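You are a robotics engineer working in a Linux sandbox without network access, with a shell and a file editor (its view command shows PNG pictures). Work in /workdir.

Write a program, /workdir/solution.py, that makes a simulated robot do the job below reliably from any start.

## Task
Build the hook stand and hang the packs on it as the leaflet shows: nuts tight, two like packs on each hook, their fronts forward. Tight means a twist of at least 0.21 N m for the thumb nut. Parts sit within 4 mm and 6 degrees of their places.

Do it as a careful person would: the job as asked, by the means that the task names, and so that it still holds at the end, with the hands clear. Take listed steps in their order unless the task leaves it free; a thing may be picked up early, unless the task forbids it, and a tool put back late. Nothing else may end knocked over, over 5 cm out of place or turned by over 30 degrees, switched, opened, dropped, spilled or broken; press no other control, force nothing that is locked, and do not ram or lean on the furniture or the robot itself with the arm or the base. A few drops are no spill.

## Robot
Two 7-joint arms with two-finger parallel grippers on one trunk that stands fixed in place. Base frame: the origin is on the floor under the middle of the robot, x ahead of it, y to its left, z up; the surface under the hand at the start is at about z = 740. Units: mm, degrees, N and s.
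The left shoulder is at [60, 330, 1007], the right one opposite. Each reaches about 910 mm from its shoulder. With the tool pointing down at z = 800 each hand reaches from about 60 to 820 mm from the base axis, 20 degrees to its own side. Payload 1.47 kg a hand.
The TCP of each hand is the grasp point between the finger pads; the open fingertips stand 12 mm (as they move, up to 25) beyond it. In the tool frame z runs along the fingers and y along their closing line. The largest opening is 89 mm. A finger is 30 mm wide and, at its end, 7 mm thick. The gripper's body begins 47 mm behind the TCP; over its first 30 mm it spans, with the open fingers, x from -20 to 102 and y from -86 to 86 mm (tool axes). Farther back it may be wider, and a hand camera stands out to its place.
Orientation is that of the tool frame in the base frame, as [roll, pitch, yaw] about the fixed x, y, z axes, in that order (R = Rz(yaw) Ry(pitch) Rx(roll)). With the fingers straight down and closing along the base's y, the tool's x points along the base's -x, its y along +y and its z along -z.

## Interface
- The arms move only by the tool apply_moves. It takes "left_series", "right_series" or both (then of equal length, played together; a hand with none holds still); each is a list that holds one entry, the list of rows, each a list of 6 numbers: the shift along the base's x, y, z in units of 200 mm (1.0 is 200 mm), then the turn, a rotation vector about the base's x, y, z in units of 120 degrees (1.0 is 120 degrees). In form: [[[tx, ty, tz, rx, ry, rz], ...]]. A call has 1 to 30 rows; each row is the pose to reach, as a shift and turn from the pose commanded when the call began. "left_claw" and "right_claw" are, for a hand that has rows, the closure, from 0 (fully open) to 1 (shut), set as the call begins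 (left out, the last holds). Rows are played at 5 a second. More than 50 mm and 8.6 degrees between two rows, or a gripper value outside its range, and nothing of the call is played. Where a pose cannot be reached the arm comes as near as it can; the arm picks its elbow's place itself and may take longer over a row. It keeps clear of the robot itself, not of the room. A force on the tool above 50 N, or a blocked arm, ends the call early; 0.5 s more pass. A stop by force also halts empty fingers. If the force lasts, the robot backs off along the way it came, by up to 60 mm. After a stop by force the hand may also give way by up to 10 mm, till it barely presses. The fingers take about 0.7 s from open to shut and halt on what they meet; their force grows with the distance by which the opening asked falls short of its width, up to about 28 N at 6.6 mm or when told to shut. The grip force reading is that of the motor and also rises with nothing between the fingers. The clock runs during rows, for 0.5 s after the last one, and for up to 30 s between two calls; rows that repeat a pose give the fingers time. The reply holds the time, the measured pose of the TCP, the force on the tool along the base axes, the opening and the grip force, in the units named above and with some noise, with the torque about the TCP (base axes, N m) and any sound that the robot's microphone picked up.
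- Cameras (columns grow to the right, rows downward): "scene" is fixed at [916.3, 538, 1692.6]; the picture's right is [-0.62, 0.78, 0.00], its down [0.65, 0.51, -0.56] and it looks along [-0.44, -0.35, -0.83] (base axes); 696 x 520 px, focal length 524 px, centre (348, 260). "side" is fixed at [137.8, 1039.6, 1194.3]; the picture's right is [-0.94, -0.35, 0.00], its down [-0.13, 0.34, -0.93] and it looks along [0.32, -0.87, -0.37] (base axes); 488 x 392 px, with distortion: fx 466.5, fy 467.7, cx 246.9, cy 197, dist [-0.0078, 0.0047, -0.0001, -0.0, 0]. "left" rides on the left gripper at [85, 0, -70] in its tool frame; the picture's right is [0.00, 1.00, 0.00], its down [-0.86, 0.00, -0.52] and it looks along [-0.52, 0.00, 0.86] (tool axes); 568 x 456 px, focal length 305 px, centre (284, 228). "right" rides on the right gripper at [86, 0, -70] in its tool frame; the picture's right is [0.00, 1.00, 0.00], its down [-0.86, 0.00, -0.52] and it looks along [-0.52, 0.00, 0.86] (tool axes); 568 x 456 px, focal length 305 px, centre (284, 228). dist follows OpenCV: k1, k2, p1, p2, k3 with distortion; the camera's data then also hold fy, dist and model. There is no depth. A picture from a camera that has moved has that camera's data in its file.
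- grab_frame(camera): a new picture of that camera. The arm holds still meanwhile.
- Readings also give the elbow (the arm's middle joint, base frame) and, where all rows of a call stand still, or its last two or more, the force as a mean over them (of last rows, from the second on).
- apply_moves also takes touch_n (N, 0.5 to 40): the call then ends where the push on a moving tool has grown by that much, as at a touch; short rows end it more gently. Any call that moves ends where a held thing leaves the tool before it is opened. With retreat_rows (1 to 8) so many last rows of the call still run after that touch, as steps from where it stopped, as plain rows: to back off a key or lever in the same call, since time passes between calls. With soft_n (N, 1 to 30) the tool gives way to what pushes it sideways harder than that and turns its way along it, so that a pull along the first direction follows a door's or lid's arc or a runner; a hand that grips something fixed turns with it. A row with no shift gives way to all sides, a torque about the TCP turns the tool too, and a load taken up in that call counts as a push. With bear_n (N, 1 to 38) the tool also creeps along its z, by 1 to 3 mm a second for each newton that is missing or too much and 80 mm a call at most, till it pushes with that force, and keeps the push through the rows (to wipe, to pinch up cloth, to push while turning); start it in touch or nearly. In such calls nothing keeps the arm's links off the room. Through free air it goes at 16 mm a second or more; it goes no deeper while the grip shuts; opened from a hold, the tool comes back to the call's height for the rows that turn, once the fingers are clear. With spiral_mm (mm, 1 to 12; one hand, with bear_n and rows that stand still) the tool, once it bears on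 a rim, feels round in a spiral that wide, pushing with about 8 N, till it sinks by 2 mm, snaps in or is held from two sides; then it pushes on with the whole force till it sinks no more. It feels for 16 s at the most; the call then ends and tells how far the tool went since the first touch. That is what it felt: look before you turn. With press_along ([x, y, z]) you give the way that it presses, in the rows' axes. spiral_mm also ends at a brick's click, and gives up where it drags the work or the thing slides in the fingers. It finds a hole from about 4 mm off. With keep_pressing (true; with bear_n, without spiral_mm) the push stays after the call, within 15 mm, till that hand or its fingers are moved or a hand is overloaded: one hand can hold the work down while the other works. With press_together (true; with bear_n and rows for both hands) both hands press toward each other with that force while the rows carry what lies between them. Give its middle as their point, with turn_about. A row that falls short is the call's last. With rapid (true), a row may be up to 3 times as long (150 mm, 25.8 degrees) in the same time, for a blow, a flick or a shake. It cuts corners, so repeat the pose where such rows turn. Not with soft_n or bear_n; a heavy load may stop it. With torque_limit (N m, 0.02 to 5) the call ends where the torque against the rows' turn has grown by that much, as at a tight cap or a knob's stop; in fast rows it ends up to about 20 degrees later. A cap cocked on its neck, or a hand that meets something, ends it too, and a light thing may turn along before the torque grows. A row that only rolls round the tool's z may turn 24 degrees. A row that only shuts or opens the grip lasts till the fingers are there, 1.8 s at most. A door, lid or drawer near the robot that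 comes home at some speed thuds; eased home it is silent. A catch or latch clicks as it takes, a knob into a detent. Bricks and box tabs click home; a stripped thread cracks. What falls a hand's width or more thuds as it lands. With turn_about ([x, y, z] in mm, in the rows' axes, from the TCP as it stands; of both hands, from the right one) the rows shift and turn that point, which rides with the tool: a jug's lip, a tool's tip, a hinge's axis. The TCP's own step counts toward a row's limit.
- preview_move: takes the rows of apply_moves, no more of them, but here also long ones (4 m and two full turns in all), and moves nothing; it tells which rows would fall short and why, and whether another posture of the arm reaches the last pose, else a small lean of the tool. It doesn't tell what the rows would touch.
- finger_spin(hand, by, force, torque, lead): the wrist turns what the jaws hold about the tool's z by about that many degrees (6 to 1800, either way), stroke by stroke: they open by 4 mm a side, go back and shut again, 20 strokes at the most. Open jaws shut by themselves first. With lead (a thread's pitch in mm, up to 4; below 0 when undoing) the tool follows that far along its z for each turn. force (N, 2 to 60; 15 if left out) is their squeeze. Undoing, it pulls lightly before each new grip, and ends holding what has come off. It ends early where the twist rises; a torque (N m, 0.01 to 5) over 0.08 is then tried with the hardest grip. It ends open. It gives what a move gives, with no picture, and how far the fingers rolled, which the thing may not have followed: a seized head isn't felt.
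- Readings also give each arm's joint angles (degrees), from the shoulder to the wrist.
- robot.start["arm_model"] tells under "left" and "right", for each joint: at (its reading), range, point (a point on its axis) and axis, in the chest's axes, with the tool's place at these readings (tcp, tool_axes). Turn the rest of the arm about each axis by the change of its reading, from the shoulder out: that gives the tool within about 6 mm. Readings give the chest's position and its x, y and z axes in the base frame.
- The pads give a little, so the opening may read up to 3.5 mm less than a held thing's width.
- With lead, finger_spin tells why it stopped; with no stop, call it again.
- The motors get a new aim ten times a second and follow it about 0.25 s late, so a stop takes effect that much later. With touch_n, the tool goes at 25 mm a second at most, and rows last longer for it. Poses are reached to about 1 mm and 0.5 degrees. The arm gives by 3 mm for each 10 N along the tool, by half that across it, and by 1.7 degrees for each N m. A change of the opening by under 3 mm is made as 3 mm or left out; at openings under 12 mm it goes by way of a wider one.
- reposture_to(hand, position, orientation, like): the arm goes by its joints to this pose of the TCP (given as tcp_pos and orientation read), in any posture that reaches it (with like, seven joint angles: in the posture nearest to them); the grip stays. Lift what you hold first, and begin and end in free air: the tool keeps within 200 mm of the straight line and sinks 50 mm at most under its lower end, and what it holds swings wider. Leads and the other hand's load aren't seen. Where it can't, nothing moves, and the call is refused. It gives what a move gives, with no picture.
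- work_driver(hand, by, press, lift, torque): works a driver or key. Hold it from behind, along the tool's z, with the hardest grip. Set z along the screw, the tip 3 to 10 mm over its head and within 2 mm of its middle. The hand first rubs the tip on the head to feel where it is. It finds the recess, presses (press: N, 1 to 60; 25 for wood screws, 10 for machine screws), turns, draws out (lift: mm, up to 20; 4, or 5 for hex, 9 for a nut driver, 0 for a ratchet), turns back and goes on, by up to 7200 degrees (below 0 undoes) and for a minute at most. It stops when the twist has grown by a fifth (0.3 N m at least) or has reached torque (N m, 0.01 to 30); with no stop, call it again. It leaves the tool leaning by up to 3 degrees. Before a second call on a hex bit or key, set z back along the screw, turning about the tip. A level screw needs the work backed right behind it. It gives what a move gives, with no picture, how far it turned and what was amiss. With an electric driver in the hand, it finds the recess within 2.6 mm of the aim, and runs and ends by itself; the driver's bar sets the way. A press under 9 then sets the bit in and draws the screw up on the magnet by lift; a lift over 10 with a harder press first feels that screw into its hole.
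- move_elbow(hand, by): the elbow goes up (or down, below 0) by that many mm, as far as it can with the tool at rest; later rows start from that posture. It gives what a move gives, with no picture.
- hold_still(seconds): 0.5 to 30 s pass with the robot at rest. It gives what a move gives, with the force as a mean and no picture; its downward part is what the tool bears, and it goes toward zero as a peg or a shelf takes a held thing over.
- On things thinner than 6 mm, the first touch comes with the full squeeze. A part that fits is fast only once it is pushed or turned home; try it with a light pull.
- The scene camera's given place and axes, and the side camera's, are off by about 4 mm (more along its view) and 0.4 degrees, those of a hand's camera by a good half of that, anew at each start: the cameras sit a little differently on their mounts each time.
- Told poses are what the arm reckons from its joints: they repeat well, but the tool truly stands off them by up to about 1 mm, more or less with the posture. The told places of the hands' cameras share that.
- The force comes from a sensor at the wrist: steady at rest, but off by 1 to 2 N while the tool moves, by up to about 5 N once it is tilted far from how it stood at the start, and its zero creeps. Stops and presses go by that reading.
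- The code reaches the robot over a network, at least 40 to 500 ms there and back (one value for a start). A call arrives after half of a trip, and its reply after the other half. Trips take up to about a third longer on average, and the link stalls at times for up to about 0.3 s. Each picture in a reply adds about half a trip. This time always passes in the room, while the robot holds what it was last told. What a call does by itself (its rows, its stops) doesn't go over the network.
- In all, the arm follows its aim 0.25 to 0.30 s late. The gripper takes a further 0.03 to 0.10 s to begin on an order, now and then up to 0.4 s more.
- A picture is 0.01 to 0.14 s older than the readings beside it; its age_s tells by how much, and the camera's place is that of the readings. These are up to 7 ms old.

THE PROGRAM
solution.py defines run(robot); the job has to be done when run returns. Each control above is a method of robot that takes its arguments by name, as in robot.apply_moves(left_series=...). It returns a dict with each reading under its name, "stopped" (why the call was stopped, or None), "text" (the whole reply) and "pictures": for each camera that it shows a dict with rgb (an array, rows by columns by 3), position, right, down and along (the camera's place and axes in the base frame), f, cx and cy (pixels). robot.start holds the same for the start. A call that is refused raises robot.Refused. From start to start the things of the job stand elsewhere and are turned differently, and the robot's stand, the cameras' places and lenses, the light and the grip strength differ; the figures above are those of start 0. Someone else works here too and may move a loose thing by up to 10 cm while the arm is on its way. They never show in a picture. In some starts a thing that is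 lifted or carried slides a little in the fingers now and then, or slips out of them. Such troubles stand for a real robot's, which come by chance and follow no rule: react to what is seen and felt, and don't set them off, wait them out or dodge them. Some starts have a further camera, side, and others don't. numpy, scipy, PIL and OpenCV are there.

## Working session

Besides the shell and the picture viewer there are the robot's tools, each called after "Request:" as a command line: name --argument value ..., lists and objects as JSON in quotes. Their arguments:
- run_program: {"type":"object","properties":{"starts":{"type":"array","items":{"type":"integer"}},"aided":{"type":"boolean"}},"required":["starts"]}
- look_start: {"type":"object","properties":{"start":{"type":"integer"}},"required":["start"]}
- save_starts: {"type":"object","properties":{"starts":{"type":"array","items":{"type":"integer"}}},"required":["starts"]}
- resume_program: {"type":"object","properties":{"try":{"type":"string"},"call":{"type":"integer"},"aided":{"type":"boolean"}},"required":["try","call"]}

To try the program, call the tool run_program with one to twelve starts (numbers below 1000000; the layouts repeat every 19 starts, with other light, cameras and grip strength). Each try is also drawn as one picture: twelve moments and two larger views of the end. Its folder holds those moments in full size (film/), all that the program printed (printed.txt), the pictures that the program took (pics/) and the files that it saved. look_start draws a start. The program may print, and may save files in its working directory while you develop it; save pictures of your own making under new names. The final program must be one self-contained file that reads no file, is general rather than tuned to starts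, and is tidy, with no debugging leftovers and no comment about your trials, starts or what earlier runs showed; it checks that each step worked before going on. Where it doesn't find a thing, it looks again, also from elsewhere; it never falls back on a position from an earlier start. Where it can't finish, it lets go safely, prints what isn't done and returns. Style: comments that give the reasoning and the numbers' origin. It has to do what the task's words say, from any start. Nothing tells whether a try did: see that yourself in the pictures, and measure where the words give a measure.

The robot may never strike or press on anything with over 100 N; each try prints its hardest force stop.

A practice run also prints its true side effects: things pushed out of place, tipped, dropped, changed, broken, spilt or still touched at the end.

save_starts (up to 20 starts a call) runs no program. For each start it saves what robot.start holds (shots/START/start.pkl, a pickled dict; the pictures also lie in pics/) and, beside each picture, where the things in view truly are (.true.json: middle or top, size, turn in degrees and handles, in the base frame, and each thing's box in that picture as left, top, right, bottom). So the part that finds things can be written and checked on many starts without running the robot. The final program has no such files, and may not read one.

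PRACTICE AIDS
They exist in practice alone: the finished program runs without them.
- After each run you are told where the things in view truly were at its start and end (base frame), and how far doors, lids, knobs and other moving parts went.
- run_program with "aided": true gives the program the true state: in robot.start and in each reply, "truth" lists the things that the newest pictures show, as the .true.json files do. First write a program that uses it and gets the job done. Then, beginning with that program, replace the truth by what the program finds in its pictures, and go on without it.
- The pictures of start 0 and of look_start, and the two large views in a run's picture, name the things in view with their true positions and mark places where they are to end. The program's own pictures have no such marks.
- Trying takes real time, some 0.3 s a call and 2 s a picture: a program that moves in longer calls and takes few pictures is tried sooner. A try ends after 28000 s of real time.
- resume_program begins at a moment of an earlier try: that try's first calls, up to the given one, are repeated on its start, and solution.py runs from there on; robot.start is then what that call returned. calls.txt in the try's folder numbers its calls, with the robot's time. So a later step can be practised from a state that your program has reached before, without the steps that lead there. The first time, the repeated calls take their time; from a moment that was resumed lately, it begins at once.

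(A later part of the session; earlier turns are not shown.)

```bash
cd /workdir; cat src/f_plan.py
```

```text
# ---------------------------------------------------------------- room to move

ROOMY = 15.0                     # clearance on the way; things are known to about 3 mm, and the arm cuts corners a little
SNUG = 1.8                       # least clearance at a grip: 1 mm for the arm and 0.8 for the measurement
OVER_ALL = TABLE + 110           # above a standing pack, wherever someone may have put it
FOREARM = 65.0                   # radius of the wrist and the forearm
STEEPEST = 72                    # degrees; if the hand leans more than this, its body meets the table
HOVER = 55.0                     # the hand comes and goes along its fingers for this far


class World:
    """The things on the table, as far as they are known."""

    def __init__(self, things=(), table=None):
        self.things, self.table = list(things), table

    def known(self, *without):
        return [t for t in self.things if t not in without]

    def bodies(self, *without):
        return [(t.shape, t.T) for t in self.known(*without)]

    def gap(self, shape, poses, without=(), enough=ROOMY):
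        """The least distance of a shape, at any of these poses, from the things."""
        for T, thing in itertools.product(poses, self.known(*without)):
            if enough > -3:
                enough = gap(shape, T, thing.shape, thing.T, enough)
        return enough

    def hand_room(self, opening, poses, without=(), enough=ROOMY):
        hand = hand_shape(opening)[0]
        return self.gap(hand, poses, without, min(enough, min(lowest(hand, T) for T in poses) - TABLE))

    def caught(self, thing):
        """For a hook whose wire passes through the board's rail: the point where it does, in the hook's frame."""
        wire = np.linspace(WIRE[0], WIRE[1], 30)
        for board in (t for t in self.things if t.shape is BOARD and thing.shape is HOOK):
            inside = BOARD.solids[1].distance(carry(inv(board.T) @ thing.T, wire)) < -1
            if inside.sum() > 3:
                return tuple(wire[inside].mean(0))
        return None

    def arm_room(self, arm, q):
        points = arm.joints.forward(q)[1]
        P = np.linspace(points[4], points[3], 5)
        return min([P[:, 2].min() - TABLE] + [t.shape.distance(carry(inv(t.T), P)).min() for t in self.things]) - FOREARM

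    def clearance(self, arm, T, opening):
        """The room round the hand and its load with the tool at T, and the height of their lowest point."""
        bodies, held = [(hand_shape(opening)[0], T)], []
        if arm.load:
            held.append(arm.load.thing)
            bodies.append((arm.load.thing.shape, T @ inv(arm.load.G)))
        low = min(lowest(*body) for body in bodies)
        return min(low - TABLE, *(self.gap(shape, [S], held) for shape, S in bodies)), low

    def route(self, arm, goal, opening):
        """Rows to the goal: up, across at the lowest height that is clear, and down. None if there is no such way."""
        k = arm.joints
        q = k.solve(goal, 4)
        if q is None:
            return None
        a, b = k.polar(arm.aim, arm.q), k.polar(goal, q)
        ends = [(T[:2, 3], *self.clearance(arm, T, opening)) for T in (arm.aim, goal)]

        def clear(T):
            # Near the two ends, little more room can be asked for than there is at them.
            room, low = self.clearance(arm, T, opening)
            near = [(norm(T[:2, 3] - xy), *rest) for xy, *rest in ends]
            return (room > min(ROOMY, *(min(r, 7) + 0.3 * d for d, r, z in near)) - 1.5
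                    and low > min(OVER_ALL, *(z + 1.5 * max(d - 30, 0) for d, r, z in near)) - 3)

        def reached(poses):
            q = arm.q
            for T in poses:
                q = k.solve(T, -1, q)
                if q is None or self.arm_room(arm, q) < -5:
                    return False
            return True

        def easy(u, z):
            return np.r_[450, u[1], max(u[2], z), np.clip(u[3], -120, 120), 0, 0]

        def lifted(u, z):
            v = np.r_[u[:2], max(u[2], z), u[3:]]
            tries = (v + s * (easy(u, z) - v) for s in (0, 0.07, 0.15, 0.3, 0.6))
            return u if z <= u[2] else next((w for w in tries if k.solve(k.unpolar(w), 6) is not None), easy(u, z))

        ways = itertools.chain(([a, lifted(a, z), lifted(b, z), b] for z in np.arange(min(a[2], b[2]), 1160, 30)),
                               ([a, lifted(a, z), easy(a, z), easy(b, z), lifted(b, z), b] for z in (960, 1060, 1160)))
        for way in ways:
            arcs = [arc for arc in (k.arc(u, v, 2) for u, v in zip(way, way[1:])) if arc]
            poses = sum(arcs, [])
            if all(clear(T) for first in (2, 0, 1, 3) for T in poses[first::4]) and reached(poses[1::2]):
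                # A repeated row at each corner keeps the lagging arm from cutting it.
                return line([arm.aim, *sum((arc[1::2] + arc[-1:] for arc in arcs), [])[:-2], goal], 49, 8.4)
        return None

    def lookout(self, arm, thing, distances, earlier, then=None):
        """A pose from which the camera sees the thing well, and from another side than in the earlier views."""
        k, point = arm.joints, thing.middle
        P = carry(thing.T, thing.shape.hull[::len(thing.shape.hull) // 24])
        held = [arm.load.thing] if arm.load else []
        others = [(t.shape, t.T) for t in self.known(thing, *held) if t.shape not in (BASE, BOARD)]
        here, next_stop = k.polar(arm.aim, arm.q), None if then is None else k.polar(then)
        options = []
        for spin, (back, oblique) in itertools.product(range(0, 360, 20), ((0, 0), (15, 1.0), (-20, 0.7))):
            R = turn(EZ, spin) @ turn(EY, back) @ DOWN
            along = R @ MOUNT[:3, 2]
            # Costs are in seconds of travel. Two views tell the depth well when they are 40 degrees apart.
            alike = sum(0.4 * max(40 - angle(along, point - v.origin), 0) for v in earlier)
            for i, distance in enumerate(distances):
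                T = pose(point - distance * along - R @ MOUNT[:3, 3], R)
                u = k.polar(T)
                travel = k.rows_between(here, u) + (0 if then is None else 0.6 * k.rows_between(u, next_stop))
                options.append((0.2 * travel + oblique + alike + 2.5 * i, T))
        best = np.inf, None
        for cost, T in sorted(options, key=lambda o: o[0]):
            if cost >= best[0]:
                break
            q = k.solve(T, 14)
            if q is None or self.arm_room(arm, q) < 5:
                continue
            room, low = self.clearance(arm, T, arm.opening if held else OPEN)
            if room >= ROOMY and low > OVER_ALL - 5:
                origin = carry(T, MOUNT[:3, 3])
                hidden = np.any([shape.entry(S, origin, P - origin) < 0.97 for shape, S in others], 0)
                best = min(best, (cost + 12 * np.mean(hidden), T), key=lambda o: o[0])
        return best[1]

    def spots(self, thing, near, shun=()):
        """Free places on the table, well spread, those on the way between the near points first."""
        P = np.array(list(itertools.product(GRID_X[::10], GRID_Y[::10], [TABLE + 5])))
        P = P[self.table.distance(P) < -60]
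        free = np.min([t.shape.distance(carry(inv(t.T), P)) for t in self.known(thing)], 0)
        cost = sum(norm(P - p) for p in near) + 6 * np.maximum(130 - free, 0) + np.maximum(P[:, 0] - 600, 0)
        cost[np.any([free < 45] + [norm(P - p) < 170 for p in shun], 0)] = np.inf
        for _ in range(14):
            p = P[cost.argmin()]
            if np.isfinite(cost.min()):
                yield p[:2]
            cost[norm(P - p) < 100] = np.inf


# ---------------------------------------------------------------- where parts go

class Slot:
    """A part's place on its mates.

    way: the poses in the mate's frame that the part passes on its way in;
    slack: how far short of the last one it may come to rest; steepest: how far the tool may lean there.
    """

    def __init__(self, name, kind, colour, mates, way, slack=2.5, steepest=60):
        self.name, self.kind, self.colour, self.mates = name, KINDS[kind], colour, mates
        self.way, self.slack, self.steepest = way, slack, steepest
        self.thing, self.steps, self.troubles, self.misfits = None, 0, 0, 0
        self.fast = kind != 'nut'

    def poses(self):
        frame = self.mates[0].thing.T
        if len(self.mates) == 2:
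            # The bar goes on the two studs, wherever the posts' play has left them.
            a, b = (carry(m.thing.T, POST_TOP * EZ) for m in self.mates)
            frame = flat_pose(*((a + b) / 2 - POST_TOP * EZ), heading(b - a))
        return [flat_pose(*carry(frame, P[:3, 3]), yaw_of(frame)) @ pose(R=P[:3, :3]) for P in self.way]


class Spot:
    """A place on the table to put something down, for another grip or out of the way.

    spare: how far over the table it is let go, where a leaning finger's corner would touch first.
    """

    mates, slack, steepest = [], 5.0, STEEPEST

    def __init__(self, T, spare=0.0):
        self.T, self.spare = T, spare

    def poses(self):
        return [shifted(self.T, 30 * EZ), shifted(self.T, self.spare * EZ)]


def way_down(x, y, *heights):
    return [pose((x, y, z)) for z in heights]


def pack_way(row, lean):
    """The middle of the hole follows the wire, and sinks till the hole's rim lies on it. The pack comes leaning back."""
    on_wire = np.array([0, row, np.interp(row, WIRE[::-1, 1], WIRE[::-1, 2])])
    holes = [WIRE[2] + (0, -23, 1.5), WIRE[2] + (0, -4, 1.5), WIRE[2], WIRE[1], on_wire, on_wire - (HOLE_R - WIRE_R) * EZ]
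    return [pose(p, turn(EX, -lean * share)) @ pose(-PACK_HOLE * EZ) for p, share in zip(holes, (1, 0.7, 0.6, 0.4, 0, 0))]


def leaflet_steps(base):
    """The slots in the leaflet's order: base, posts, bar, nuts, hooks, back row, front row."""
    ground = Slot('base', 'base', 'green', [], [])
    ground.thing, base.slot, base.placed = base, ground, True
    posts = [Slot(f'{side} post', 'post', 'grey', [ground], way_down(x, SOCKET_Y, SOCKET_TOP + 14, PLATE), slack=10)
             for side, x in (('left', -SOCKET_X), ('right', SOCKET_X))]
    # A bar that was lying on its side is brought with the hand level.
    bar = Slot('crossbar', 'bar', 'green', posts, way_down(0, 0, POST_TOP + 14, POST_SHOULDER), slack=5, steepest=90)
    # The thread takes the nut 5 to 7 mm over the bar; beside the stud it would stop at 11.5.
    nuts = [Slot(post.name.replace('post', 'nut'), 'nut', 'dark', [post], way_down(0, 0, POST_TOP + 14, POST_SHOULDER + BAR_TOP),
                 slack=9.3, steepest=4) for post in posts]
    hooks = [Slot(f'hook {i + 1}', 'hook', 'dark', [bar], way_down(x, 0, BAR_TOP + 17, BAR_TOP - SADDLE_ROOF))
             for i, x in enumerate(HOOK_X)]
    # Where the wires point away from the robot, the arm only reaches round their tips with the hand leaning toward it.
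    lean = 16 * max(-base.T[0, 1], 0)
    packs = [Slot(f'{name} {colour} pack', 'pack', colour, [hook], pack_way(row, lean), slack=3.0)
             for name, row in zip(('back', 'front'), ROWS) for colour, hook in zip(COLOURS, hooks)]
    return posts + [bar] + nuts + hooks + packs


# ---------------------------------------------------------------- grips

class Grip:
    """A way to hold a thing: G is the tool's pose in its frame."""

    def __init__(self, G, width, cost=0.0):
        self.G, self.width, self.cost = G, width, cost


class Grips:
    """All ways to hold one kind of thing, and the ways (best first) to lay it on the table between two grips.

    A family of grips is (points between the pads, the closing line, the width, {(offset, reach): cost}, a further cost).
    The fingers come from any side of the closing line; their ends reach so far past the point, and stand off it sideways.
    Only sure grips put a part in its place; makeshift ones get it out of a corner or turn it over.
    """

    def __init__(self, kind, stations, sure, makeshift):
        self.kind, self.stations, self.all, self.sure = kind, stations, [], 0
        for families, step in ((sure, 7.5), (makeshift, 15.0)):
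            self.sure = len(self.all)
            for (points, axis, width, holds, extra), a, side in itertools.product(families, np.arange(0, 360, step), (1, -1)):
                y, z = side * axis, turn(axis, a) @ (EY if axis is EZ else -EZ)
                R = np.c_[np.cross(y, z), y, z]
                self.all += [Grip(pose(point + R @ (offset, 0, reach - fingertip(width)), R), width, cost + extra)
                             for point, ((offset, reach), cost) in itertools.product(points, holds.items())]
        self.along = np.array([g.G[:3, 2] for g in self.all])
        self.corners = np.array([carry(g.G, hand_shape(g.width + 7)[0].V) for g in self.all], np.float32)
        self.costs = np.array([g.cost for g in self.all])
        self.answers = {}

    def leaning(self, T, steepest):
        """For each twin of the pose and each grip, the cost of the hand's lean; inf if it is too steep or in the table."""
        costs = []
        for S in (T @ S for S in self.kind.alike):
            tilt = np.degrees(np.arccos(np.clip(-self.along @ S[2, :3], -1, 1)))
            free = tilt < steepest + 1
            free[free] = (self.corners[free] @ S[2, :3]).min(1) + S[2, 3] > TABLE + SNUG
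            costs.append(np.where(free, 0.12 * tilt + 0.001 * tilt ** 2, np.inf))
        return np.array(costs)

    def fits(self, grip):
        """Whether the fingers get there without meeting the rest of the thing."""
        if grip not in self.answers:
            self.answers[grip] = all(gap(hand_shape(grip.width + spare)[0], backed(grip.G, back), self.kind.shape, np.eye(4), 2) > 1.3
                                     for spare, back in ((4, 0), (16, 0), (10, 15), (10, 35)))
        return self.answers[grip]


def grid(xs, ys, zs):
    return np.array(list(itertools.product(xs, ys, zs)), float)


def central(costs):
    return {(0, reach): cost for reach, cost in costs.items()}


# The pads' ends and corners reach where a leaning hand cannot go deeper. They always cover 4 mm round the point.
BY_THE_TIPS = {(0, 9): 0, (0, 4): 1.5, (10, 9): 1, (-10, 9): 1, (10, 4): 2.5, (-10, 4): 2.5}
# A bar on its ribs falls on its side once it is tipped by over 30 degrees.
TIPPING_OVER = turn(EX, 135)
# Hanging packs are 14 mm apart, so only the fingers' thin last 13 mm may go between them.
GRIPS = {g.kind: g for g in (
    Grips(KINDS['post'], [lying(EX)],
          [([(0, 0, 110)], EX, 16, central({12: 0}), 0), (grid([0], (-4, 4), (118, 88)), EX, 16, BY_THE_TIPS, 3)],
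          [(grid([0], (-4, 4), (8, 35, 62)), EX, 16, BY_THE_TIPS, 6)]),
    Grips(KINDS['bar'], [lying(EZ), lying(EY), TIPPING_OVER, lying(-EZ)],
          [([(0, 0, 10)], EY, 16, central({6.5: 0, 2: 2}), 0), (grid([18.5], (-3, 3), [12.1]), EZ, 24.2, BY_THE_TIPS, 3)],
          [(grid((0, 66), [0], (4, 16)), EY, 16, BY_THE_TIPS, 6), (grid([84.5], (-4, 4), [12.1]), EZ, 24.2, BY_THE_TIPS, 8)]),
    Grips(KINDS['nut'], [lying(EZ), lying(EX), lying(-EZ)],
          [([(0, 0, 11.5)], EY, 27, central({7: 0, 3: 2.5}), 0)],
          [(grid([0], [0], (8.5, 14.5)), EY, 27, BY_THE_TIPS, 3), ([(0, 0, 9)], EZ, NUT_TOP, BY_THE_TIPS, 8)]),
    Grips(KINDS['hook'], [lying(up) for up in (EZ, EX, -EX, -EY, -EZ)],
          [([(0, 0, 21)], EY, 22.8, central({8.5: 0, 2: 2, -4: 4}), 0), (grid([0], (0, 5.5), [25]), EX, 19.8, central({12: 0, 5: 1, 0: 3}), 3)],
          [(grid((-6, 6), [0], (5, 16, 27.5)), EY, 22.8, BY_THE_TIPS, 5), (grid([0], (-7, 7), [27]), EX, 19.8, BY_THE_TIPS, 5),
           (grid([0], (-10, 10), (5, 15)), EX, 19.8, BY_THE_TIPS, 8)]
          + [([(0, -30, 6.9), (0, -56, 7.8)], axis, 2 * WIRE_R, BY_THE_TIPS, 10) for axis in (EX, EZ)]),
    Grips(KINDS['pack'], [lying(up) for up in (EZ, EY, -EY, EX, -EX)],
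          [([(0, -5, 64.5)], EX, 51.8, central({10: 0, 5: 0.5, 3: 3}), 0), ([(0, -9, 64.5)], EX, 51.8, central({5: 1}), 0),
           ([(0, 0, 50)], EX, 51.8, central({5: 3, -4: 5}), 0), ([(0, 0, 45)], EY, 21.8, central({10: 3, 0: 5}), 0)],
          [(grid([0], (-6, 6), (8, 36, 64)), EX, 51.8, BY_THE_TIPS, 6), (grid((-20, 20), [0], (8, 36, 64)), EY, 21.8, BY_THE_TIPS, 6)]))}


class Leg:
    """One arm takes a thing with one grip and brings it to a goal."""

    def __init__(self, arm, thing, grip, goal, take, give):
        self.arm, self.thing, self.grip, self.goal = arm, thing, grip, goal
        take_cost, self.before, self.wide, self.hover, self.away = take
        give_cost, self.after, self.release = give
        self.cost = grip.cost + take_cost + give_cost + (0 if goal.mates else 0.5 * goal.spare)


def cheapest(legs):
    return min(filter(None, legs), key=lambda leg: leg.cost, default=None)


class Planner:
    """Ways to move one thing. Costs are roughly seconds, with more for leaning, tight or awkward grips."""

    def __init__(self, world, thing, arm_costs, failures):
        self.world, self.thing, self.kind, self.arm_costs, self.failures = world, thing, thing.kind, arm_costs, failures
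        self.grips, self.answers = GRIPS[thing.kind], {}

    def once(self, key, work):
        if key not in self.answers:
            self.answers[key] = work()
        return self.answers[key]

    def leaning(self, place):
        """Grips.leaning at a pose or a goal. Slots, and a hook that is caught in the rail, need a sure grip."""
        T, steepest, sure = (place, STEEPEST, False) if isinstance(place, np.ndarray) else (place.poses()[-1], place.steepest, place.mates)
        if place is self.thing.T and self.world.caught(self.thing):
            steepest, sure = 15, True
        costs = self.once((T[2].round(3).tobytes(), steepest), lambda: self.grips.leaning(T, steepest))
        return np.where(np.arange(costs.shape[1]) < self.grips.sure, costs, np.inf) if sure else costs

    def room(self, opening, poses):
        return self.world.hand_room(opening, poses, [self.thing], 6.0)

    def postures(self, arm, grip, poses, leaning, spares):
        """(cost, twin) for each of the part's like turns in which the hand has room, and the arm reaches all these poses."""
        found = []
        for i in np.flatnonzero(np.isfinite(leaning)):
            cost, tools = leaning[i], [T @ self.kind.alike[i] @ grip.G for T in poses]
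            if len(found) < 4 and all(self.once((tools[-1].tobytes(), spare), lambda: self.room(grip.width + spare, tools[-1:])) >= SNUG
                                      for spare in spares):
                for tool in tools:
                    q = arm.joints.solve(tool)
                    if q is None or self.world.arm_room(arm, q) < 0:
                        break
                    cost += (0.12 * max(abs(q[6]) - 135, 0) + 0.004 * abs(q[6]) + 0.15 * max(60 - q[3], 0)) / len(poses)
                    cost += 5 * sum(a is arm and np.all(np.less(apart(F, tool), (60, 20))) for a, F in self.failures)
                else:
                    found.append((cost, self.kind.alike[i]))
        return sorted(found, key=lambda f: f[0])

    def take(self, arm, grip, T, leaning):
        """(cost, twin, opening, hover distance, the hand's first steps with the thing) for taking it at T, or None."""
        slot = self.thing.slot if T is self.thing.T else None
        for cost, S in self.postures(arm, grip, [T], leaning, (7, 0))[:4]:
            tool = T @ S @ grip.G
            # A part leaves its slot the way it came. A thing under the hooks is drawn out low.
            exits = ([(HOVER, [P[:3, 3] - T[:3, 3] for P in slot.poses()[-2::-1]])] if slot else [(HOVER, [42 * EZ])]
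                     + [(130, [8 * EZ, 8 * EZ - far * unit(tool[:3, 2] * (1, 1, 0))]) for far in (60, 130) if tool[2, 2] > -0.95])
            for (hover, away), (spare, tight) in itertools.product(exits, ((16, 0), (10, 1.5), (7, 3))):
                out = line([tool] + [shifted(tool, d) for d in away], 15)
                if not (slot or self.once((T.tobytes(), np.round(away).tobytes()), lambda: self.comes_out(T, away))):
                    continue
                room = min(self.room(grip.width + spare, line([backed(tool, hover + 15), tool], 15)), self.room(grip.width, out))
                if room >= SNUG and all(arm.joints.solve(P, 6) is not None for P in (backed(tool, hover), out[-1])) and self.grips.fits(grip):
                    return cost + tight + 0.8 * (6 - room) + 0.02 * norm(away[-1][:2]), S, grip.width + spare, hover, away
        return None

    def comes_out(self, T, away):
        """Whether the thing is free after these steps, with nothing over it, and meets nothing on the level part of them."""
        steps = [shifted(T, d) for d in away]
        above = [shifted(steps[-1], z * EZ) for z in range(0, 101, 20)]
        return (self.world.gap(self.kind.shape, above, [self.thing], 6) > 2
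                and self.world.gap(self.kind.shape, line(steps, 10), [self.thing], 6) > -1)

    def give(self, arm, grip, goal, leaning):
        """(cost, twin, opening) for bringing the thing to the goal and letting go, or None."""
        poses = goal.poses()
        built = [t for t in self.world.things if t.slot and goal.mates] + [self.thing]
        if self.once(goal, lambda: self.world.gap(self.kind.shape, poses, built, 25)) < (2 if goal.mates else 25):
            return None
        for cost, S in self.postures(arm, grip, [poses[0], poses[-1]], leaning, (0,))[:4]:
            tools = [P @ S @ grip.G for P in poses]
            room = self.room(grip.width, line(tools[::-1], 15) + tools[-1:])
            if room < SNUG or arm.joints.solve(backed(tools[-1], HOVER), 6) is None or not self.grips.fits(grip):
                continue
            for spare, tight in ((12, 0), (6.5, 0.5)):
                out = self.room(grip.width + spare, line([backed(tools[-1], HOVER + 15), tools[-1]], 15))
                if min(room, out) >= (SNUG if tight else min(room, 5)):
                    return cost + tight + 0.8 * (6 - min(room, out)), S, grip.width + spare
        return None

    def ask(self, arm, i, place, leaning):
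        """take at a pose or give at a goal, worked out once only."""
        question, key = (self.take, place.tobytes()) if isinstance(place, np.ndarray) else (self.give, place)
        return self.once((arm, i, key), lambda: question(arm, self.grips.all[i], place, leaning[:, i]))

    def possible(self, place):
        """Whether any grip takes the thing at this pose, or gives it at this goal."""
        leaning = self.leaning(place)
        costs = leaning.min(0) + self.grips.costs
        return any(self.ask(arm, i, place, leaning) for i in np.argsort(costs)[:np.isfinite(costs).sum()] for arm in self.arm_costs)

    def leg(self, T, goal):
        """The cheapest leg from the pose T to the goal, or None."""
        here, there, end = self.leaning(T), self.leaning(goal), goal.poses()[-1]
        least = self.grips.costs + here.min(0) + there.min(0)
        arms = [arm for arm in self.arm_costs if self.nearby(arm, T) and self.nearby(arm, end)]
        options = [(least[i] + self.arm_costs[arm], i, arm) for i in np.flatnonzero(np.isfinite(least)) for arm in arms]
        # What will be asked again comes first: the present pose, or else the slot. Any one spot is not worth a long search.
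        questions = [(T, here), (goal, there)][::-1 if T is not self.thing.T and goal.mates else 1]
        best, patience = None, np.inf if T is self.thing.T and goal.mates else 40
        for cost, i, arm in sorted(options, key=lambda o: o[0]):
            if patience <= 0 or (best and cost > best.cost - 1):
                break
            if self.ask(arm, i, *questions[0]):
                patience -= 1
                if self.ask(arm, i, *questions[1]):
                    leg = Leg(arm, self.thing, self.grips.all[i], goal, self.ask(arm, i, T, here), self.ask(arm, i, goal, there))
                    leg.cost += self.arm_costs[arm]
                    best = cheapest([best, leg])
        return best

    @staticmethod
    def nearby(arm, T):
        return norm((T[:3, 3] - arm.joints.shoulder)[:2]) < 960 and arm.side * T[1, 3] > -330

    def spots(self, xy, R):
        """The thing lying at xy in this way, at all headings that differ."""
        for yaw in range(0, 360 // len(self.kind.alike) if abs(R[2, 2]) > 0.99 else 360, 30):
            T = self.kind.resting(turn(EZ, yaw) @ R, xy, TABLE)
            if self.world.table.distance(carry(T, self.kind.shape.V)).max() < -25:
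                yield Spot(T)

    def legs_to(self, T, xy, R):
        turning = angle(T[2, :3], R[2]) > 45
        return filter(None, (self.leg(T, Spot(spot.T, spare)) for spot in self.spots(xy, R) for spare in (0, 6)[:1 + turning]))

    def detour(self, slot):
        """A leg to a spot from which the slot can be reached; or else to one from which a better way of lying can."""
        thing, stations = self.thing, self.grips.stations
        for rank, R in enumerate(stations):
            found = []
            near = [thing.middle, (480, 0, TABLE) if rank else slot.poses()[0][:3, 3]]
            for n, xy in enumerate(itertools.islice(self.world.spots(thing, near), 4 if rank else 12)):
                for first in sorted(self.legs_to(thing.T, xy, R), key=lambda leg: leg.cost)[:3 if rank else 12]:
                    onward = (leg for better in stations[:rank] for leg in self.legs_to(first.goal.T, xy, better))
                    second = first if R is TIPPING_OVER else self.leg(first.goal.T, slot) or next(onward, None)
                    found += [(first.cost + second.cost + n, first)] if second else []
                if found and (n or rank):
                    break
            if found:
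                return min(found, key=lambda f: f[0])[1]
        return None

    def first_leg(self, slot):
        """The next leg toward the slot, or None."""
        return (self.leg(self.thing.T, slot) or self.detour(slot)) if self.possible(slot) and self.possible(self.thing.T) else None

    def aside(self, shun):
        """A leg to a free spot away from these points, where the thing lies as well as it can."""
        places = list(itertools.islice(self.world.spots(self.thing, [self.thing.middle], shun), 6))
        legs = (cheapest(self.legs_to(self.thing.T, xy, R)) for R in self.grips.stations for xy in places)
        return next(filter(None, legs), None)

    def lay_down(self, arm):
        """A leg to a free spot for the thing as the arm now holds it."""
        grip = Grip(arm.load.G, arm.load.width)
        self.grips.answers[grip] = True
        for xy in self.world.spots(self.thing, [self.thing.middle]):
            legs = []
            for rank, R in enumerate(self.grips.stations):
                for spot in self.spots(xy, R):
                    tilts = np.array([angle((spot.T @ S @ grip.G)[:3, 2], -EZ) for S in self.kind.alike])
                    give = self.give(arm, grip, spot, np.where(tilts < STEEPEST, 0.12 * tilts + 6 * rank, np.inf))
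                    legs += [Leg(arm, self.thing, grip, spot, (0,) * 5, give)] if give else []
            if legs:
                return cheapest(legs)
        return None
```

```bash
cd /workdir; cat src/g_scout.py
```

```text
# ---------------------------------------------------------------- getting about, and keeping track of the things

STOCK = {('board', 'wood'): 1, ('base', 'green'): 1, ('bar', 'green'): 1, ('easel', 'green'): 1,
         **{('pack', colour): 2 for colour in COLOURS}, ('hook', 'dark'): 4, ('nut', 'dark'): 2, ('post', 'grey'): 2}
# x, y and spin of the left hand, high over its half of the table; the right one mirrors them.
# The camera looks along the spin, so each place is seen from several sides.
SURVEY = ((330, 170, 0), (560, 170, 10), (650, 350, 80), (400, 370, 90), (670, 370, 180),
          (450, 420, 180), (400, 470, 270), (680, 370, 270), (620, 100, 270), (400, 100, 270))
SURVEY_Z = 1050                  # the easel's top is at 1015
CLOSE, WIDE = (190, 240, 300), (300, 360)
FOUND = 0.22                     # a true match has a quality over 0.3, a false one under 0.2
SEEN = 0.35                      # the share of a shape's edges is over 0.5 where it is, and under 0.3 where not
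SEATED = (3, 3, 2, 2, 2, 4)      # how a part may sit off its slot
SETTLED = (1, 1, 1, 0.1, 0.1, 0.4)


def close_shape(thing):
    return NEAR_HOOK if thing.shape is HOOK else thing.shape


class Scout:
    """Moves one arm at a time, while the other is parked, and keeps the world true to the pictures."""

    def __init__(self, robot):
        self.arms = [Arm(robot, 'left'), Arm(robot, 'right')]
        self.world, self.active, self.lost, self.base, self.slots = World(), None, [], None, []

    def wake(self):
        """Brings both arms from any posture into the one that the routes are planned for."""
        for arm in self.arms:
            arm.move(shifted(arm.aim, (min(0, 500 - arm.aim[0, 3]), 0, max(0, 1080 - arm.aim[2, 3]))), pace=45)
        waiting = [arm for arm in self.arms if not arm.reposture(arm.parking)]
        if not all(arm.reposture(arm.parking) for arm in waiting):
            raise Trouble('an arm cannot leave its first posture')

    def park(self):
        if self.active:
            self.go(self.active, self.active.parking, OPEN)
            self.active = None

    def go(self, arm, goal, opening=None):
        if arm is not self.active:
            self.park()
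            self.active = arm
        if opening is not None and abs(opening - arm.opening) < 1.5:
            opening = None
        at_once = opening is not None and self.world.hand_room(opening, [arm.aim]) > 6
        for attempt in range(3):
            rows = self.world.route(arm, goal, max(opening, arm.opening) if at_once else arm.opening)
            if rows and arm.follow(rows, opening if at_once else None):
                break
            if rows and arm.stopped:
                raise Trouble(f'the {arm.name} arm met something on its way')
            if attempt == 2 or arm.joints.solve(goal, 4) is None:
                raise Trouble(f'the {arm.name} arm finds no way')
            if attempt == 1 or not rows:
                self.unwind(arm)
        if opening is not None and not at_once:
            arm.grip(opening)

    def unwind(self, arm):
        """Rises into free air and takes the usual posture again."""
        u = arm.joints.polar(arm.aim, arm.q)
        if arm.aim[2, 3] < 1000:
            arm.move(backed(arm.aim, 40), shifted(backed(arm.aim, 40), 40 * EZ), pace=5, touch_n=10)
        for z in (1000, 1140):
            u[[0, 2]] = np.clip(u[0] - 60, 350, 600), np.clip(arm.aim[2, 3], z, 1140)
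            arm.move(pose(arm.joints.unpolar(u)[:3, 3], arm.aim[:3, :3]), pace=30)
        arm.reposture(arm.joints.unpolar(np.r_[420, u[1:3], np.clip(u[3], -120, 120), 0, 0]))

    def look_at(self, arm, thing, distances=CLOSE, count=2, then=None, earlier=()):
        views = list(earlier)
        for i in range(count):
            T = self.world.lookout(arm, thing, distances, views, then if i == count - 1 else None)
            if T is None:
                raise Trouble(f'the {arm.name} arm cannot look at the {thing}')
            self.go(arm, T, None if arm.load else OPEN)
            views.append(arm.look())
        return views

    # ---- finding

    def survey(self, offset=0):
        """Pictures of the whole table. A later survey takes them from other places."""
        views = []
        for arm in sorted(self.arms, key=lambda a: a is not self.active):
            for x, y, spin in SURVEY:
                T = pose((x - offset, arm.side * (y + offset), SURVEY_Z), tool_axes(arm.side * (spin - offset / 2)))
                if arm.joints.solve(T, 6) is not None:
                    self.go(arm, T, OPEN)
                    views.append(arm.look())
            if arm.camera.table is None:
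                arm.camera.table = table_colour([v for v in views if v.camera is arm.camera])
        if self.world.table is None:
            self.world.table = table_outline(views)
        return views

    def all(self, name):
        return [t for t in self.world.things if t.kind.name == name]

    def missing(self, name, colour):
        return STOCK[name, colour] - sum(t.colour == colour for t in self.all(name))

    def open_ground(self, point):
        return self.world.table.distance(point) < 0 and all(
            t.shape.distance(carry(inv(t.T), point)) > 0 for t in self.world.things if t.shape in (EASEL, PACK))

    def find_base(self, views):
        """The base comes first: its edges tell how the cameras sit on the hands, and only then do the pictures agree."""
        for _, base in find(['base'], 'green', views, [], self.open_ground):
            if all(self.calibrated(arm, base, views) for arm in self.arms):
                self.base = base
                self.world.things.append(base)
                return

    def waiting(self, kind, colour):
        """The first empty slot for such a part, if its mates are there."""
        slots = [s for s in self.slots if s.kind is kind and s.colour == colour and not s.thing]
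        return [s for s in slots[:1] if all(m.thing for m in s.mates)]

    def claim(self, thing):
        """A part that is on the way into its slot, upright, counts as being in it."""
        for slot in self.waiting(thing.kind, thing.colour):
            if not thing.slot and tilt_of(thing.T) < 30 and min(thing.kind.differ(thing.T, P)[0] for P in line(slot.poses(), 3)) < 12:
                thing.slot, thing.placed, slot.thing = slot, False, thing

    def take_stock(self, views, anyhow=0):
        """Seeks whatever is missing in these pictures: on the ground, and then, once there is one, on the stand."""
        table, things = self.world.table, self.world.things
        floors = [0] + [ON_STAND for bar in self.all('bar') if bar.slot]
        for floor, (name, colour) in itertools.product(floors, STOCK):
            if self.missing(name, colour) == 0:
                continue
            # Hooks and nuts have one colour, so each dark place is tried as both. Posts come in the board's holders.
            names = ['hook', 'nut'] if colour == 'dark' else [name]
            seeds = [t.T @ pose((x, 0, BOARD_TOP)) for t in self.all('board') for x in (-HOLDER_X, HOLDER_X) if name == 'post']
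            seeds += [P for slot in self.waiting(KINDS[name], colour) for P in line(slot.poses(), 12)]
            where = (lambda p: BASE.distance(carry(inv(self.base.T), p)) < 60) if floor else self.open_ground
            for quality, thing in find(names, colour, views, list(things), where, floor, anyhow, () if floor else seeds):
                new = all(norm(t.middle - thing.middle) > 16 for t in things if t.kind.loose)
                if quality > FOUND and new and table.distance(thing.middle) < -8 and self.missing(thing.kind.name, colour):
                    if name == 'base':
                        self.shift_stand(thing.T)
                    things.append(self.base if name == 'base' else thing)
                    self.claim(thing)
        self.lost = [t for t in self.lost if self.missing(t.kind.name, t.colour)]

    def lose(self, thing):
        print(f'The {thing} is not where it was.')
        self.world.things.remove(thing)
        self.lost.append(thing)
        if thing.slot and thing.kind.loose:
            thing.slot.thing = None

    def shift_stand(self, T):
        """What is built on the base has gone along with it."""
        for part in self.world.known(self.base):
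            if part.slot:
                part.T, part.seen_by = T @ inv(self.base.T) @ part.T, None
        self.base.T = T

    def search(self, thing):
        """Looks round where a lost thing was last, or where it would fall: twice from nearby, then over the whole table."""
        if thing.kind.loose:
            thing.T = shifted(thing.T, (TABLE + 40 - thing.middle[2]) * EZ)
        arm, views = self.viewer(thing), []
        for distances in (WIDE, CLOSE[1:]):
            views = self.look_at(arm, thing, distances, 3, earlier=views)
            self.watch(views)
            self.take_stock(views, 300)
            if thing not in self.lost:
                return
        self.take_stock(self.survey(30), 300)
        self.lost = [t for t in self.lost if t is not thing]

    def other(self, arm):
        return self.arms[arm is self.arms[0]]

    def viewer(self, thing):
        """The arm at work, unless the thing is far over on the other's side."""
        arm = self.active or self.arms[0]
        return arm if arm.side * thing.middle[1] > -150 and self.world.lookout(arm, thing, WIDE, []) is not None else self.other(arm)

    def watch(self, views, *without):
        """Checks the loose things that the pictures show well. Tells whether they all are where they were."""
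        gone = []
        for thing in self.world.known(*without):
            if thing.kind.loose and not thing.slot:
                others, P = self.world.bodies(thing), carry(thing.T, thing.shape.hull[::20])
                good = [v for v in views if norm(v.origin - thing.middle) < 330 and v.sees(P, others, 15).mean() > 0.7]
                if good and fit(thing.shape, thing.T, good, SEATED, others, COARSE[2:])[1] < 0.7 * SEEN:
                    gone.append(thing)
        for thing in gone:
            self.lose(thing)
        return not gone

    # ---- measuring

    def calibrated(self, arm, base, views):
        """Fits an arm's camera, and the base, to those of the pictures that show the base. Tells whether they agree."""
        others, before = self.world.bodies(base), arm.camera.mount
        views = [v for v in views if v.camera is arm.camera and len(v.edge_points(BASE, base.T, others)) > 80]
        T, share = calibrate(arm.camera, views, base.T, others) if len(views) > 2 else (None, 0)
        if share > 0.6:
            base.T = T
        else:
            arm.camera.mount = before
        return share > 0.6

    def tune(self, arm, earlier):
        """Improves the calibration with close pictures. Earlier ones only help if the base has not been moved since."""
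        views, before = self.look_at(arm, self.base, (250, 300), 4), self.base.T
        self.locate(self.base, views)
        if not self.calibrated(arm, self.base, views + (earlier if max(apart(before, self.base.T)) < 3 else [])):
            raise Trouble(f'the {arm.name} camera could not be calibrated')
        self.base.seen_by, arm.camera.tuned = arm, True

    def refit(self, thing, views):
        views = [views[i] for i in best_views(views, thing.middle, thing.kind.radius, self.world.bodies(thing), 6)]
        if views:
            T, share = settle(thing.kind, thing.T, views, self.world.known(thing), COARSE[2:])
            thing.T = T if share > SEEN else thing.T

    def locate(self, thing, views):
        """Finds a thing that is on the table in close pictures, however it has been turned."""
        known = self.world.known(thing)
        maps = [evidence(v, thing.colour, known) for v in views]
        for anyhow in (0, 300) if thing.kind.loose else (0,):
            T, quality = match(thing.kind, thing.colour, thing.middle[:2], views, maps, known, floor_of(thing.kind, thing.T), anyhow, [thing.T])
            if quality > 1.8 * FOUND:
                break
        if quality < FOUND:
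            self.lose(thing)
            raise Trouble(f'the {thing} has to be sought')
        if thing is self.base and max(apart(T, thing.T)) > 2:
            self.shift_stand(T)
        thing.T = T

    def examine(self, arm, thing, then=None):
        """Measures a thing from close by with the arm that is to work on it."""
        large = thing.shape in (BASE, BAR)
        views = self.look_at(arm, thing, (240, 300) if large else CLOSE, then=then)
        if thing.slot and thing.kind.loose:
            self.judge(thing.slot, views)
        else:
            self.locate(thing, views)
        thing.seen_by = arm
        self.watch(views, thing)

    def remeasure(self, thing, views):
        """Corrects a part that has been measured before. Tells whether nothing speaks against its being there."""
        shape, others = close_shape(thing), self.world.bodies(thing)
        if sum(len(v.edge_points(shape, thing.T, others)) for v in views) < 30:
            return True
        T, share = fit(shape, thing.T, views, SETTLED if thing.slot else (2, 2, 0.3, 0.3, 0.3, 2), others, COARSE[2:])
        there = share > SEEN and thing.kind.differ(T, thing.T)[0] < 3.5
        thing.T = T if there else thing.T
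        return there

    def judge(self, slot, views, strict=True):
        """Measures the part in a slot, and decides whether it sits as it should."""
        thing = slot.thing
        for mate in slot.mates:
            self.remeasure(mate.thing, views)
        want, others = slot.poses()[-1], self.world.bodies(thing)
        T, share = fit(close_shape(thing), thing.T, views, SEATED, others, COARSE[2:])
        if share < 1.6 * SEEN:
            # It may be anywhere on its way in, and turned.
            seeds = [P @ pose(R=turn(EZ, a)) for P in line(slot.poses()[::-1], 5) + [want] for a in (0, -12, 12, -28, 28)]
            best = max((fit(close_shape(thing), S, views, SEATED, others) for S in seeds), key=lambda f: f[1])
            T, share = best if best[1] > share + 0.1 else (T, share)
        if share < SEEN:
            self.lose(thing)
            raise Trouble(f'the {slot.name} is not to be seen in its place')
        if thing.shape is PACK and marks_seen(thing.kind, T, thing.colour, views, others) < -0.4:
            T = T @ pose(R=turn(EZ, 180))
        thing.T = T = min((T @ S for S in thing.kind.alike), key=lambda S: apart(S, want)[1])
        off, twist = norm(carry(T, thing.kind.middle) - carry(want, thing.kind.middle)), apart(T, want)[1]
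        # The task allows 4 mm and 6 degrees; a new part must leave some of that for the measuring.
        thing.placed = slot.fast and ((off < 3 and twist < 4.5) if strict and slot.misfits < 2 else (off < 4 and twist < 6))
        print(f'The {slot.name} sits {off:.1f} mm and {twist:.1f} degrees off its place.')
```

```bash
cd /workdir; cat src/h_build.py
```

```text
# ---------------------------------------------------------------- the job

TIGHT = 0.3                      # N m; the task asks for 0.21, and the wrist's reading is not exact
SQUEEZE = 8.0                    # asking for 6.6 mm less than a thing's width gives the full grip
PATIENCE = 12                    # setbacks at one slot before giving up


class Builder(Scout):
    def __init__(self, robot):
        super().__init__(robot)
        self.failures = []

    # ---- choosing

    def planner(self, thing, mates=()):
        """Changing arms takes time, and so does measuring again what the other arm has seen."""
        costs = {arm: 5.0 * (arm is not self.active) + 3.0 * (thing.seen_by is not arm)
                 + 2.0 * any(m.thing.seen_by is not arm for m in mates) for arm in self.arms}
        return Planner(self.world, thing, costs, self.failures)

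    def parts_for(self, slot):
        return [slot.thing] if slot.thing else [t for t in self.all(slot.kind.name) if t.colour == slot.colour and not t.slot]

    def choose(self, slot):
        """The next leg toward filling a slot."""
        things = self.parts_for(slot)
        # What lies on the base goes first, while it can still be reached.
        first = [t for t in things if gap(t.shape, t.T, BASE, self.base.T, 5) < 5]
        for group in (first, [t for t in things if t not in first]):
            planners = [self.planner(t, slot.mates) for t in sorted(group, key=lambda t: t.seen_by is None)]
            leg = cheapest(p.leg(p.thing.T, slot) for p in planners) or next(filter(None, (p.first_leg(slot) for p in planners)), None)
            if leg:
                return leg
        for thing in things:
            leg = self.make_room(thing, slot)
            if leg:
                return leg
            thing.seen_by = None
        raise Trouble(f'no grip brings a part to the place of the {slot.name}')

    def make_room(self, thing, slot):
        """A leg that takes away a loose thing which is in the way, of the slot or of the part."""
        def free(*without):
            planner = self.planner(thing)
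            planner.world = World(self.world.known(*without), self.world.table)
            return planner.possible(place)

        place = thing.T if self.planner(thing).possible(slot) else slot
        points = [slot.poses()[-1][:3, 3], thing.middle]
        near = {t: t.shape.distance(carry(inv(t.T), points[place is not slot])) for t in self.world.known(thing) if t.kind.loose and not t.slot}
        near = sorted((t for t in near if near[t] < 150), key=near.get)
        if near and free(*near):
            # One that is enough by itself comes first.
            for blocker in itertools.chain(filter(free, near), near):
                leg = self.planner(blocker).aside(points)
                if leg:
                    return leg
        return None

    # ---- handling

    def pick(self, leg):
        arm, thing, width = leg.arm, leg.thing, leg.grip.width
        self.go(arm, backed(thing.T @ leg.before @ leg.grip.G, leg.hover), leg.wide)
        # Things may have been moved while the arm was on its way.
        view = arm.look()
        if not (self.remeasure(thing, [view]) and self.watch([view], thing)):
            thing.seen_by = None
            raise Trouble(f'the {thing} or a neighbour has moved')
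        thing.T, thing.seen_by = thing.T @ leg.before, None
        tool = thing.T @ leg.grip.G
        arm.move(backed(tool, 40), tool, pace=5, touch_n=5)
        if apart(arm.T, tool)[0] < 2.5:
            arm.grip(width - SQUEEZE)
        if not -4.5 < arm.opening - width < 2.5:
            self.back_off(leg)
            raise Trouble(f'the fingers did not get hold of the {thing}')
        arm.load = Load(thing, inv(thing.T) @ arm.T, width)
        if thing.slot:
            thing.slot.misfits += 1
            thing.slot.thing = thing.slot = None

    def back_off(self, leg):
        arm, arm.load = leg.arm, None
        arm.grip(leg.wide)
        arm.move(backed(arm.aim, leg.hover), pace=10)
        self.claim(leg.thing)

    def lift(self, leg):
        """Takes the load from where it lies, gently; if it is held fast, it is left there."""
        arm, crossing = leg.arm, self.world.caught(leg.thing)
        if crossing:
            self.free_wire(arm, leg.thing.T, crossing)
        start = arm.aim
        if not arm.move(*[shifted(start, d) for d in leg.away], pace=8, touch_n=8):
            arm.move(start, pace=5, touch_n=8)
            self.back_off(leg)
            raise Trouble(f'the {leg.thing} does not come free')

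    @staticmethod
    def free_wire(arm, T, crossing):
        """A wire that lies through the rail binds when it is lifted slowly, so it is drawn out in one short stroke.

        Where the saddle is right against the rail, the wire is first tipped, and the stroke leads away from the rail.
        """
        if crossing[1] < -30:
            arm.play([shifted(arm.aim, 60 * EZ - 10 * T[:3, 1])] * 3, rapid=True)
        else:
            arm.move(shifted(arm.aim, 5 * EZ), shifted(turned(arm.aim, turn(T[:3, 0], 7), carry(T, crossing)), 5 * EZ), pace=4)
            arm.play([shifted(arm.aim, 35 * EZ + 22 * T[:3, 1])] * 3)

    def check_grip(self, arm, view):
        """Measures how the load lies in the fingers, and tells whether it is seen there.

        Its weight may have slid it between the pads, or swung it round them.
        """
        load, closing = arm.load, view.tool[:3, 1]
        shape, taken, pads = close_shape(load.thing), view.tool @ inv(load.G), carry(view.tool, (0, 0, 15))
        # One picture hardly tells a shift along the line of sight, so the load is only free to go downward.
        across = unit(np.cross(closing, 0.01 * view.tool[:3, 2] - EZ))
        axes = np.c_[across, closing, np.cross(across, closing)]
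        best = fit(shape, taken, [view], IN_FINGERS, axes=axes)
        seeds = [shifted(turned(taken, turn(closing, a), pads), down * axes[:, 2])
                 for down, a in itertools.product((0, 2.5, 5, 8, 11, 14), (0, -5, 5, -10, 10, -16, 16))]
        other = max((fit(shape, S, [view], IN_FINGERS, reaches=COARSE[3:], axes=axes) for S in seeds), key=lambda f: f[1])
        T, share = other if other[1] > best[1] + 0.1 else best
        # Smaller changes than these are within the error of this measurement.
        if share > SEEN and (norm(carry(inv(T), pads) - carry(inv(taken), pads)) > 1.4 or apart(T, taken)[1] > 2.8):
            load.G, load.thing.T = inv(T) @ view.tool, T
        return share > SEEN

    def insert(self, leg, way, attempt):
        """Feels along the way in. Tells whether the part is to be let go there; if not, the hand is back at the start."""
        arm, threading = leg.arm, leg.goal.mates and leg.thing.shape is PACK
        # A pack must not push the light stand about. Other parts are aimed 3 mm deep, which presses them home with 5 N.
        ahead = way if threading else way[:-1] + [shifted(way[-1], -3 * EZ)]
        arm.move(*ahead, pace=3.0, touch_n=2.5 + attempt if threading else 7)
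        stop, short = arm.T, way[-1][:3, 3] - arm.T[:3, 3]
        if (norm(short) if threading else -short[2]) < leg.goal.slack:
            return True
        passed = sum(apart(T, way[-1])[0] > norm(short) for T in way)
        arm.move(between(stop, way[max(passed, 1) - 1], 0.3), pace=2)
        if arm.move(*way[max(passed, 1) - 1::-1], pace=4, touch_n=5):
            return False
        # What does not come back has taken hold; pulling at it would drag the stand.
        arm.move(stop, pace=3, touch_n=5)
        return True

    def place(self, leg):
        arm, goal, thing = leg.arm, leg.goal, leg.thing

        def way():
            return [P @ leg.after @ arm.load.G for P in goal.poses()]

        for attempt in range(6):
            if apart(arm.aim, way()[0])[0] > 8 or apart(arm.aim, way()[0])[1] > 4:
                self.go(arm, way()[0])
            view = arm.look()
            if not self.check_grip(arm, view) and goal.mates:
                raise Trouble(f'the {thing} is not seen in the fingers as it was taken')
            if self.world.hand_room(leg.grip.width, line(way(), 15), [thing]) < 0.3 or arm.joints.solve(way()[-1], 2) is None:
                raise Trouble(f'the {thing} has slid too far in the fingers')
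            if not all([self.remeasure(m.thing, [view]) for m in goal.mates]):
                self.check_stand(arm, goal)
            elif apart(arm.aim, way()[0])[0] < 8:
                # If the aim was not good enough, the next tries go a little round it.
                side = 0.6 * attempt * turn(EZ, 137 * attempt) @ EX if attempt > 1 else 0 * EX
                if self.insert(leg, [shifted(T, side) for T in way()], attempt):
                    return
        raise Trouble(f'the {thing} does not go in')

    def check_stand(self, arm, slot):
        """The stand may have shifted."""
        for thing in dict.fromkeys([self.base] + [m.thing for m in slot.mates]):
            self.examine(arm, thing)

    def let_go(self, leg):
        arm, thing = leg.arm, leg.thing
        # The bent arm would spring forward as the fingers open, so the push is eased first.
        if apart(arm.aim, arm.T)[0] > 1.5:
            arm.move(between(arm.T, arm.aim, 0.25))
        arm.load, thing.T = None, leg.goal.poses()[-1]
        if leg.goal.mates:
            thing.slot, thing.placed, leg.goal.thing = leg.goal, False, thing
        if thing.shape is NUT and leg.goal.mates:
            self.tighten(arm, leg.goal)
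        else:
            arm.grip(leg.release)
        arm.move(backed(arm.aim, 15), pace=5)
        arm.move(backed(arm.aim, HOVER - 15), pace=20)

    def tighten(self, arm, slot):
        """Runs the nut down its M6 stud (1 mm a turn); one call gets about two and a half of the six turns done."""
        seat = slot.poses()[-1][2, 3]
        for _ in range(6):
            arm.call('finger_spin', by=1800, lead=1.0, torque=TIGHT)
            slot.fast = 'torque asked for' in arm.stopped
            if slot.fast:
                return
            # The fingers ride up on the nut. At this height their tips are on its rim and clear of the bar's ribs.
            arm.move(shifted(arm.aim, (seat + 34 - arm.aim[2, 3]) * EZ), pace=2, touch_n=5)

    def transfer(self, leg):
        arm, thing, start = leg.arm, leg.thing, leg.thing.T
        nudge = thing.slot is leg.goal and thing.shape in (PACK, NUT) and apart(start, leg.goal.poses()[-1])[1] < 60
        self.failures += [(arm, P @ S @ leg.grip.G) for P, S in ((start, leg.before), (leg.goal.poses()[-1], leg.after))]
        self.pick(leg)
        if nudge and thing.shape is NUT:
            # A nut that may be on the thread is never pulled; it is only set on it and turned further.
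            arm.move(shifted(arm.aim, leg.goal.poses()[-1][:3, 3] - thing.T[:3, 3]), pace=2.5, touch_n=6)
        elif nudge:
            # A pack that is on its hook already is only lifted off the wire and moved along it.
            way = [shifted(arm.aim, (HOLE_R - WIRE_R) * EZ)] + [P @ arm.load.G for P in leg.goal.poses()[-2:]]
            arm.move(*way, pace=2.5, touch_n=6)
        else:
            self.lift(leg)
            self.place(leg)
        del self.failures[-2:]
        self.let_go(leg)
        self.examine(arm, thing)

    def lay_down(self, arm):
        """Puts the load on a free spot; where there is none, it is lowered till it touches."""
        thing = arm.load.thing
        leg = self.planner(thing).lay_down(arm)
        if leg:
            self.go(arm, leg.goal.poses()[0] @ leg.after @ arm.load.G)
        arm.move(shifted(arm.aim, (TABLE - 20 - lowest(thing.shape, thing.T)) * EZ), pace=3, touch_n=4)
        arm.load, thing.seen_by = None, None
        arm.grip(arm.opening + 14)
        arm.move(backed(arm.aim, HOVER), pace=10)

    # ---- the whole

    def prepare(self):
        self.wake()
        for offset in (0, 30, 60):
            views = self.survey(offset)
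            if not self.base:
                self.find_base(views)
            if self.base:
                self.take_stock(views, 300 if offset else 0)
                if self.all('easel') and (offset or not any(self.missing(*item) for item in STOCK)):
                    break
        else:
            raise Trouble('the base or the leaflet is not to be found')
        for arm in (self.active, self.other(self.active)):
            self.persist(lambda: arm.camera.tuned or self.tune(arm, views))
        for thing in self.world.known(self.base):
            self.refit(thing, views)
        self.slots = leaflet_steps(self.base)

    def advance(self, slot):
        """One step toward filling a slot: a measurement, or a move of one thing."""
        things = self.parts_for(slot)
        if not things:
            self.take_stock(self.survey(15 * (slot.troubles % 5)), 300)
            raise Trouble(f'there was no part for the {slot.name}')
        # What seems to lie oddly, or has given trouble, gets a close look before any plan is made.
        for thing in things:
            if thing.seen_by is None and (slot.troubles or thing.slot or tilt_of(thing.T) > 20):
                return self.examine(self.viewer(thing), thing)
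        leg = self.choose(slot)
        for thing in [m.thing for m in leg.goal.mates] + [leg.thing]:
            if thing.seen_by is not leg.arm:
                then = backed(thing.T @ leg.before @ leg.grip.G, leg.hover) if thing is leg.thing else None
                return self.examine(leg.arm, thing, then)
        self.transfer(leg)

    def tidy_up(self):
        """After a setback: empties the hand, and finds what is lost."""
        for arm in self.arms:
            if arm.load:
                self.lay_down(arm)
        while self.lost:
            self.search(self.lost[0])

    def attempt(self, step):
        """Runs a step. Tells whether it went without trouble."""
        try:
            self.tidy_up()
            step()
            return True
        except Dropped as trouble:
            print(f'Setback: {trouble}.')
            self.lose(trouble.thing)
        except Trouble as trouble:
            print(f'Setback: {trouble}.')
        return False

    def persist(self, step):
        if not any(self.attempt(step) for _ in range(4)):
            raise Trouble('a step fails again and again')

    def review(self):
        """Looks at the whole stand once more; a later part may have disturbed an earlier one."""
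        arm = self.active
        views = self.look_at(arm, self.all('bar')[0], (260, 320), 4)
        for slot in self.slots:
            if slot.thing:
                T, share = fit(close_shape(slot.thing), slot.thing.T, views, SEATED, self.world.bodies(slot.thing), COARSE[2:])
                off, twist = slot.kind.differ(T, slot.thing.T)
                print(f'review {slot.name} {share:.2f} {off:.1f} {twist:.1f}')
                if share < SEEN or off > 2.5 or (twist > 3 and slot.kind.shape is PACK):
                    self.judge(slot, self.look_at(arm, slot.thing), strict=False)

    def open_slots(self):
        return [s for s in self.slots if not (s.thing and s.thing.placed)]

    def build(self):
        for _ in range(3):
            while self.open_slots():
                slot = self.open_slots()[0]
                slot.steps += 1
                slot.troubles += not self.attempt(lambda: self.advance(slot))
                if slot.troubles > PATIENCE or slot.steps > 6 * PATIENCE:
                    raise Trouble(f'the {slot.name} cannot be put in place')
            if self.attempt(self.review) and not self.open_slots():
                return


def run(robot):
    builder = Builder(robot)
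    try:
        builder.prepare()
        builder.build()
    except Trouble as trouble:
        print(f'Stopped: {trouble}.')
    builder.lost = []
    for _ in range(3):
        if builder.attempt(builder.park):
            break
    undone = [s.name for s in builder.open_slots()] if builder.slots else ['everything']
    print('Not done: ' + ', '.join(undone) + '.' if undone else 'The stand is built and all packs hang on it.')
```

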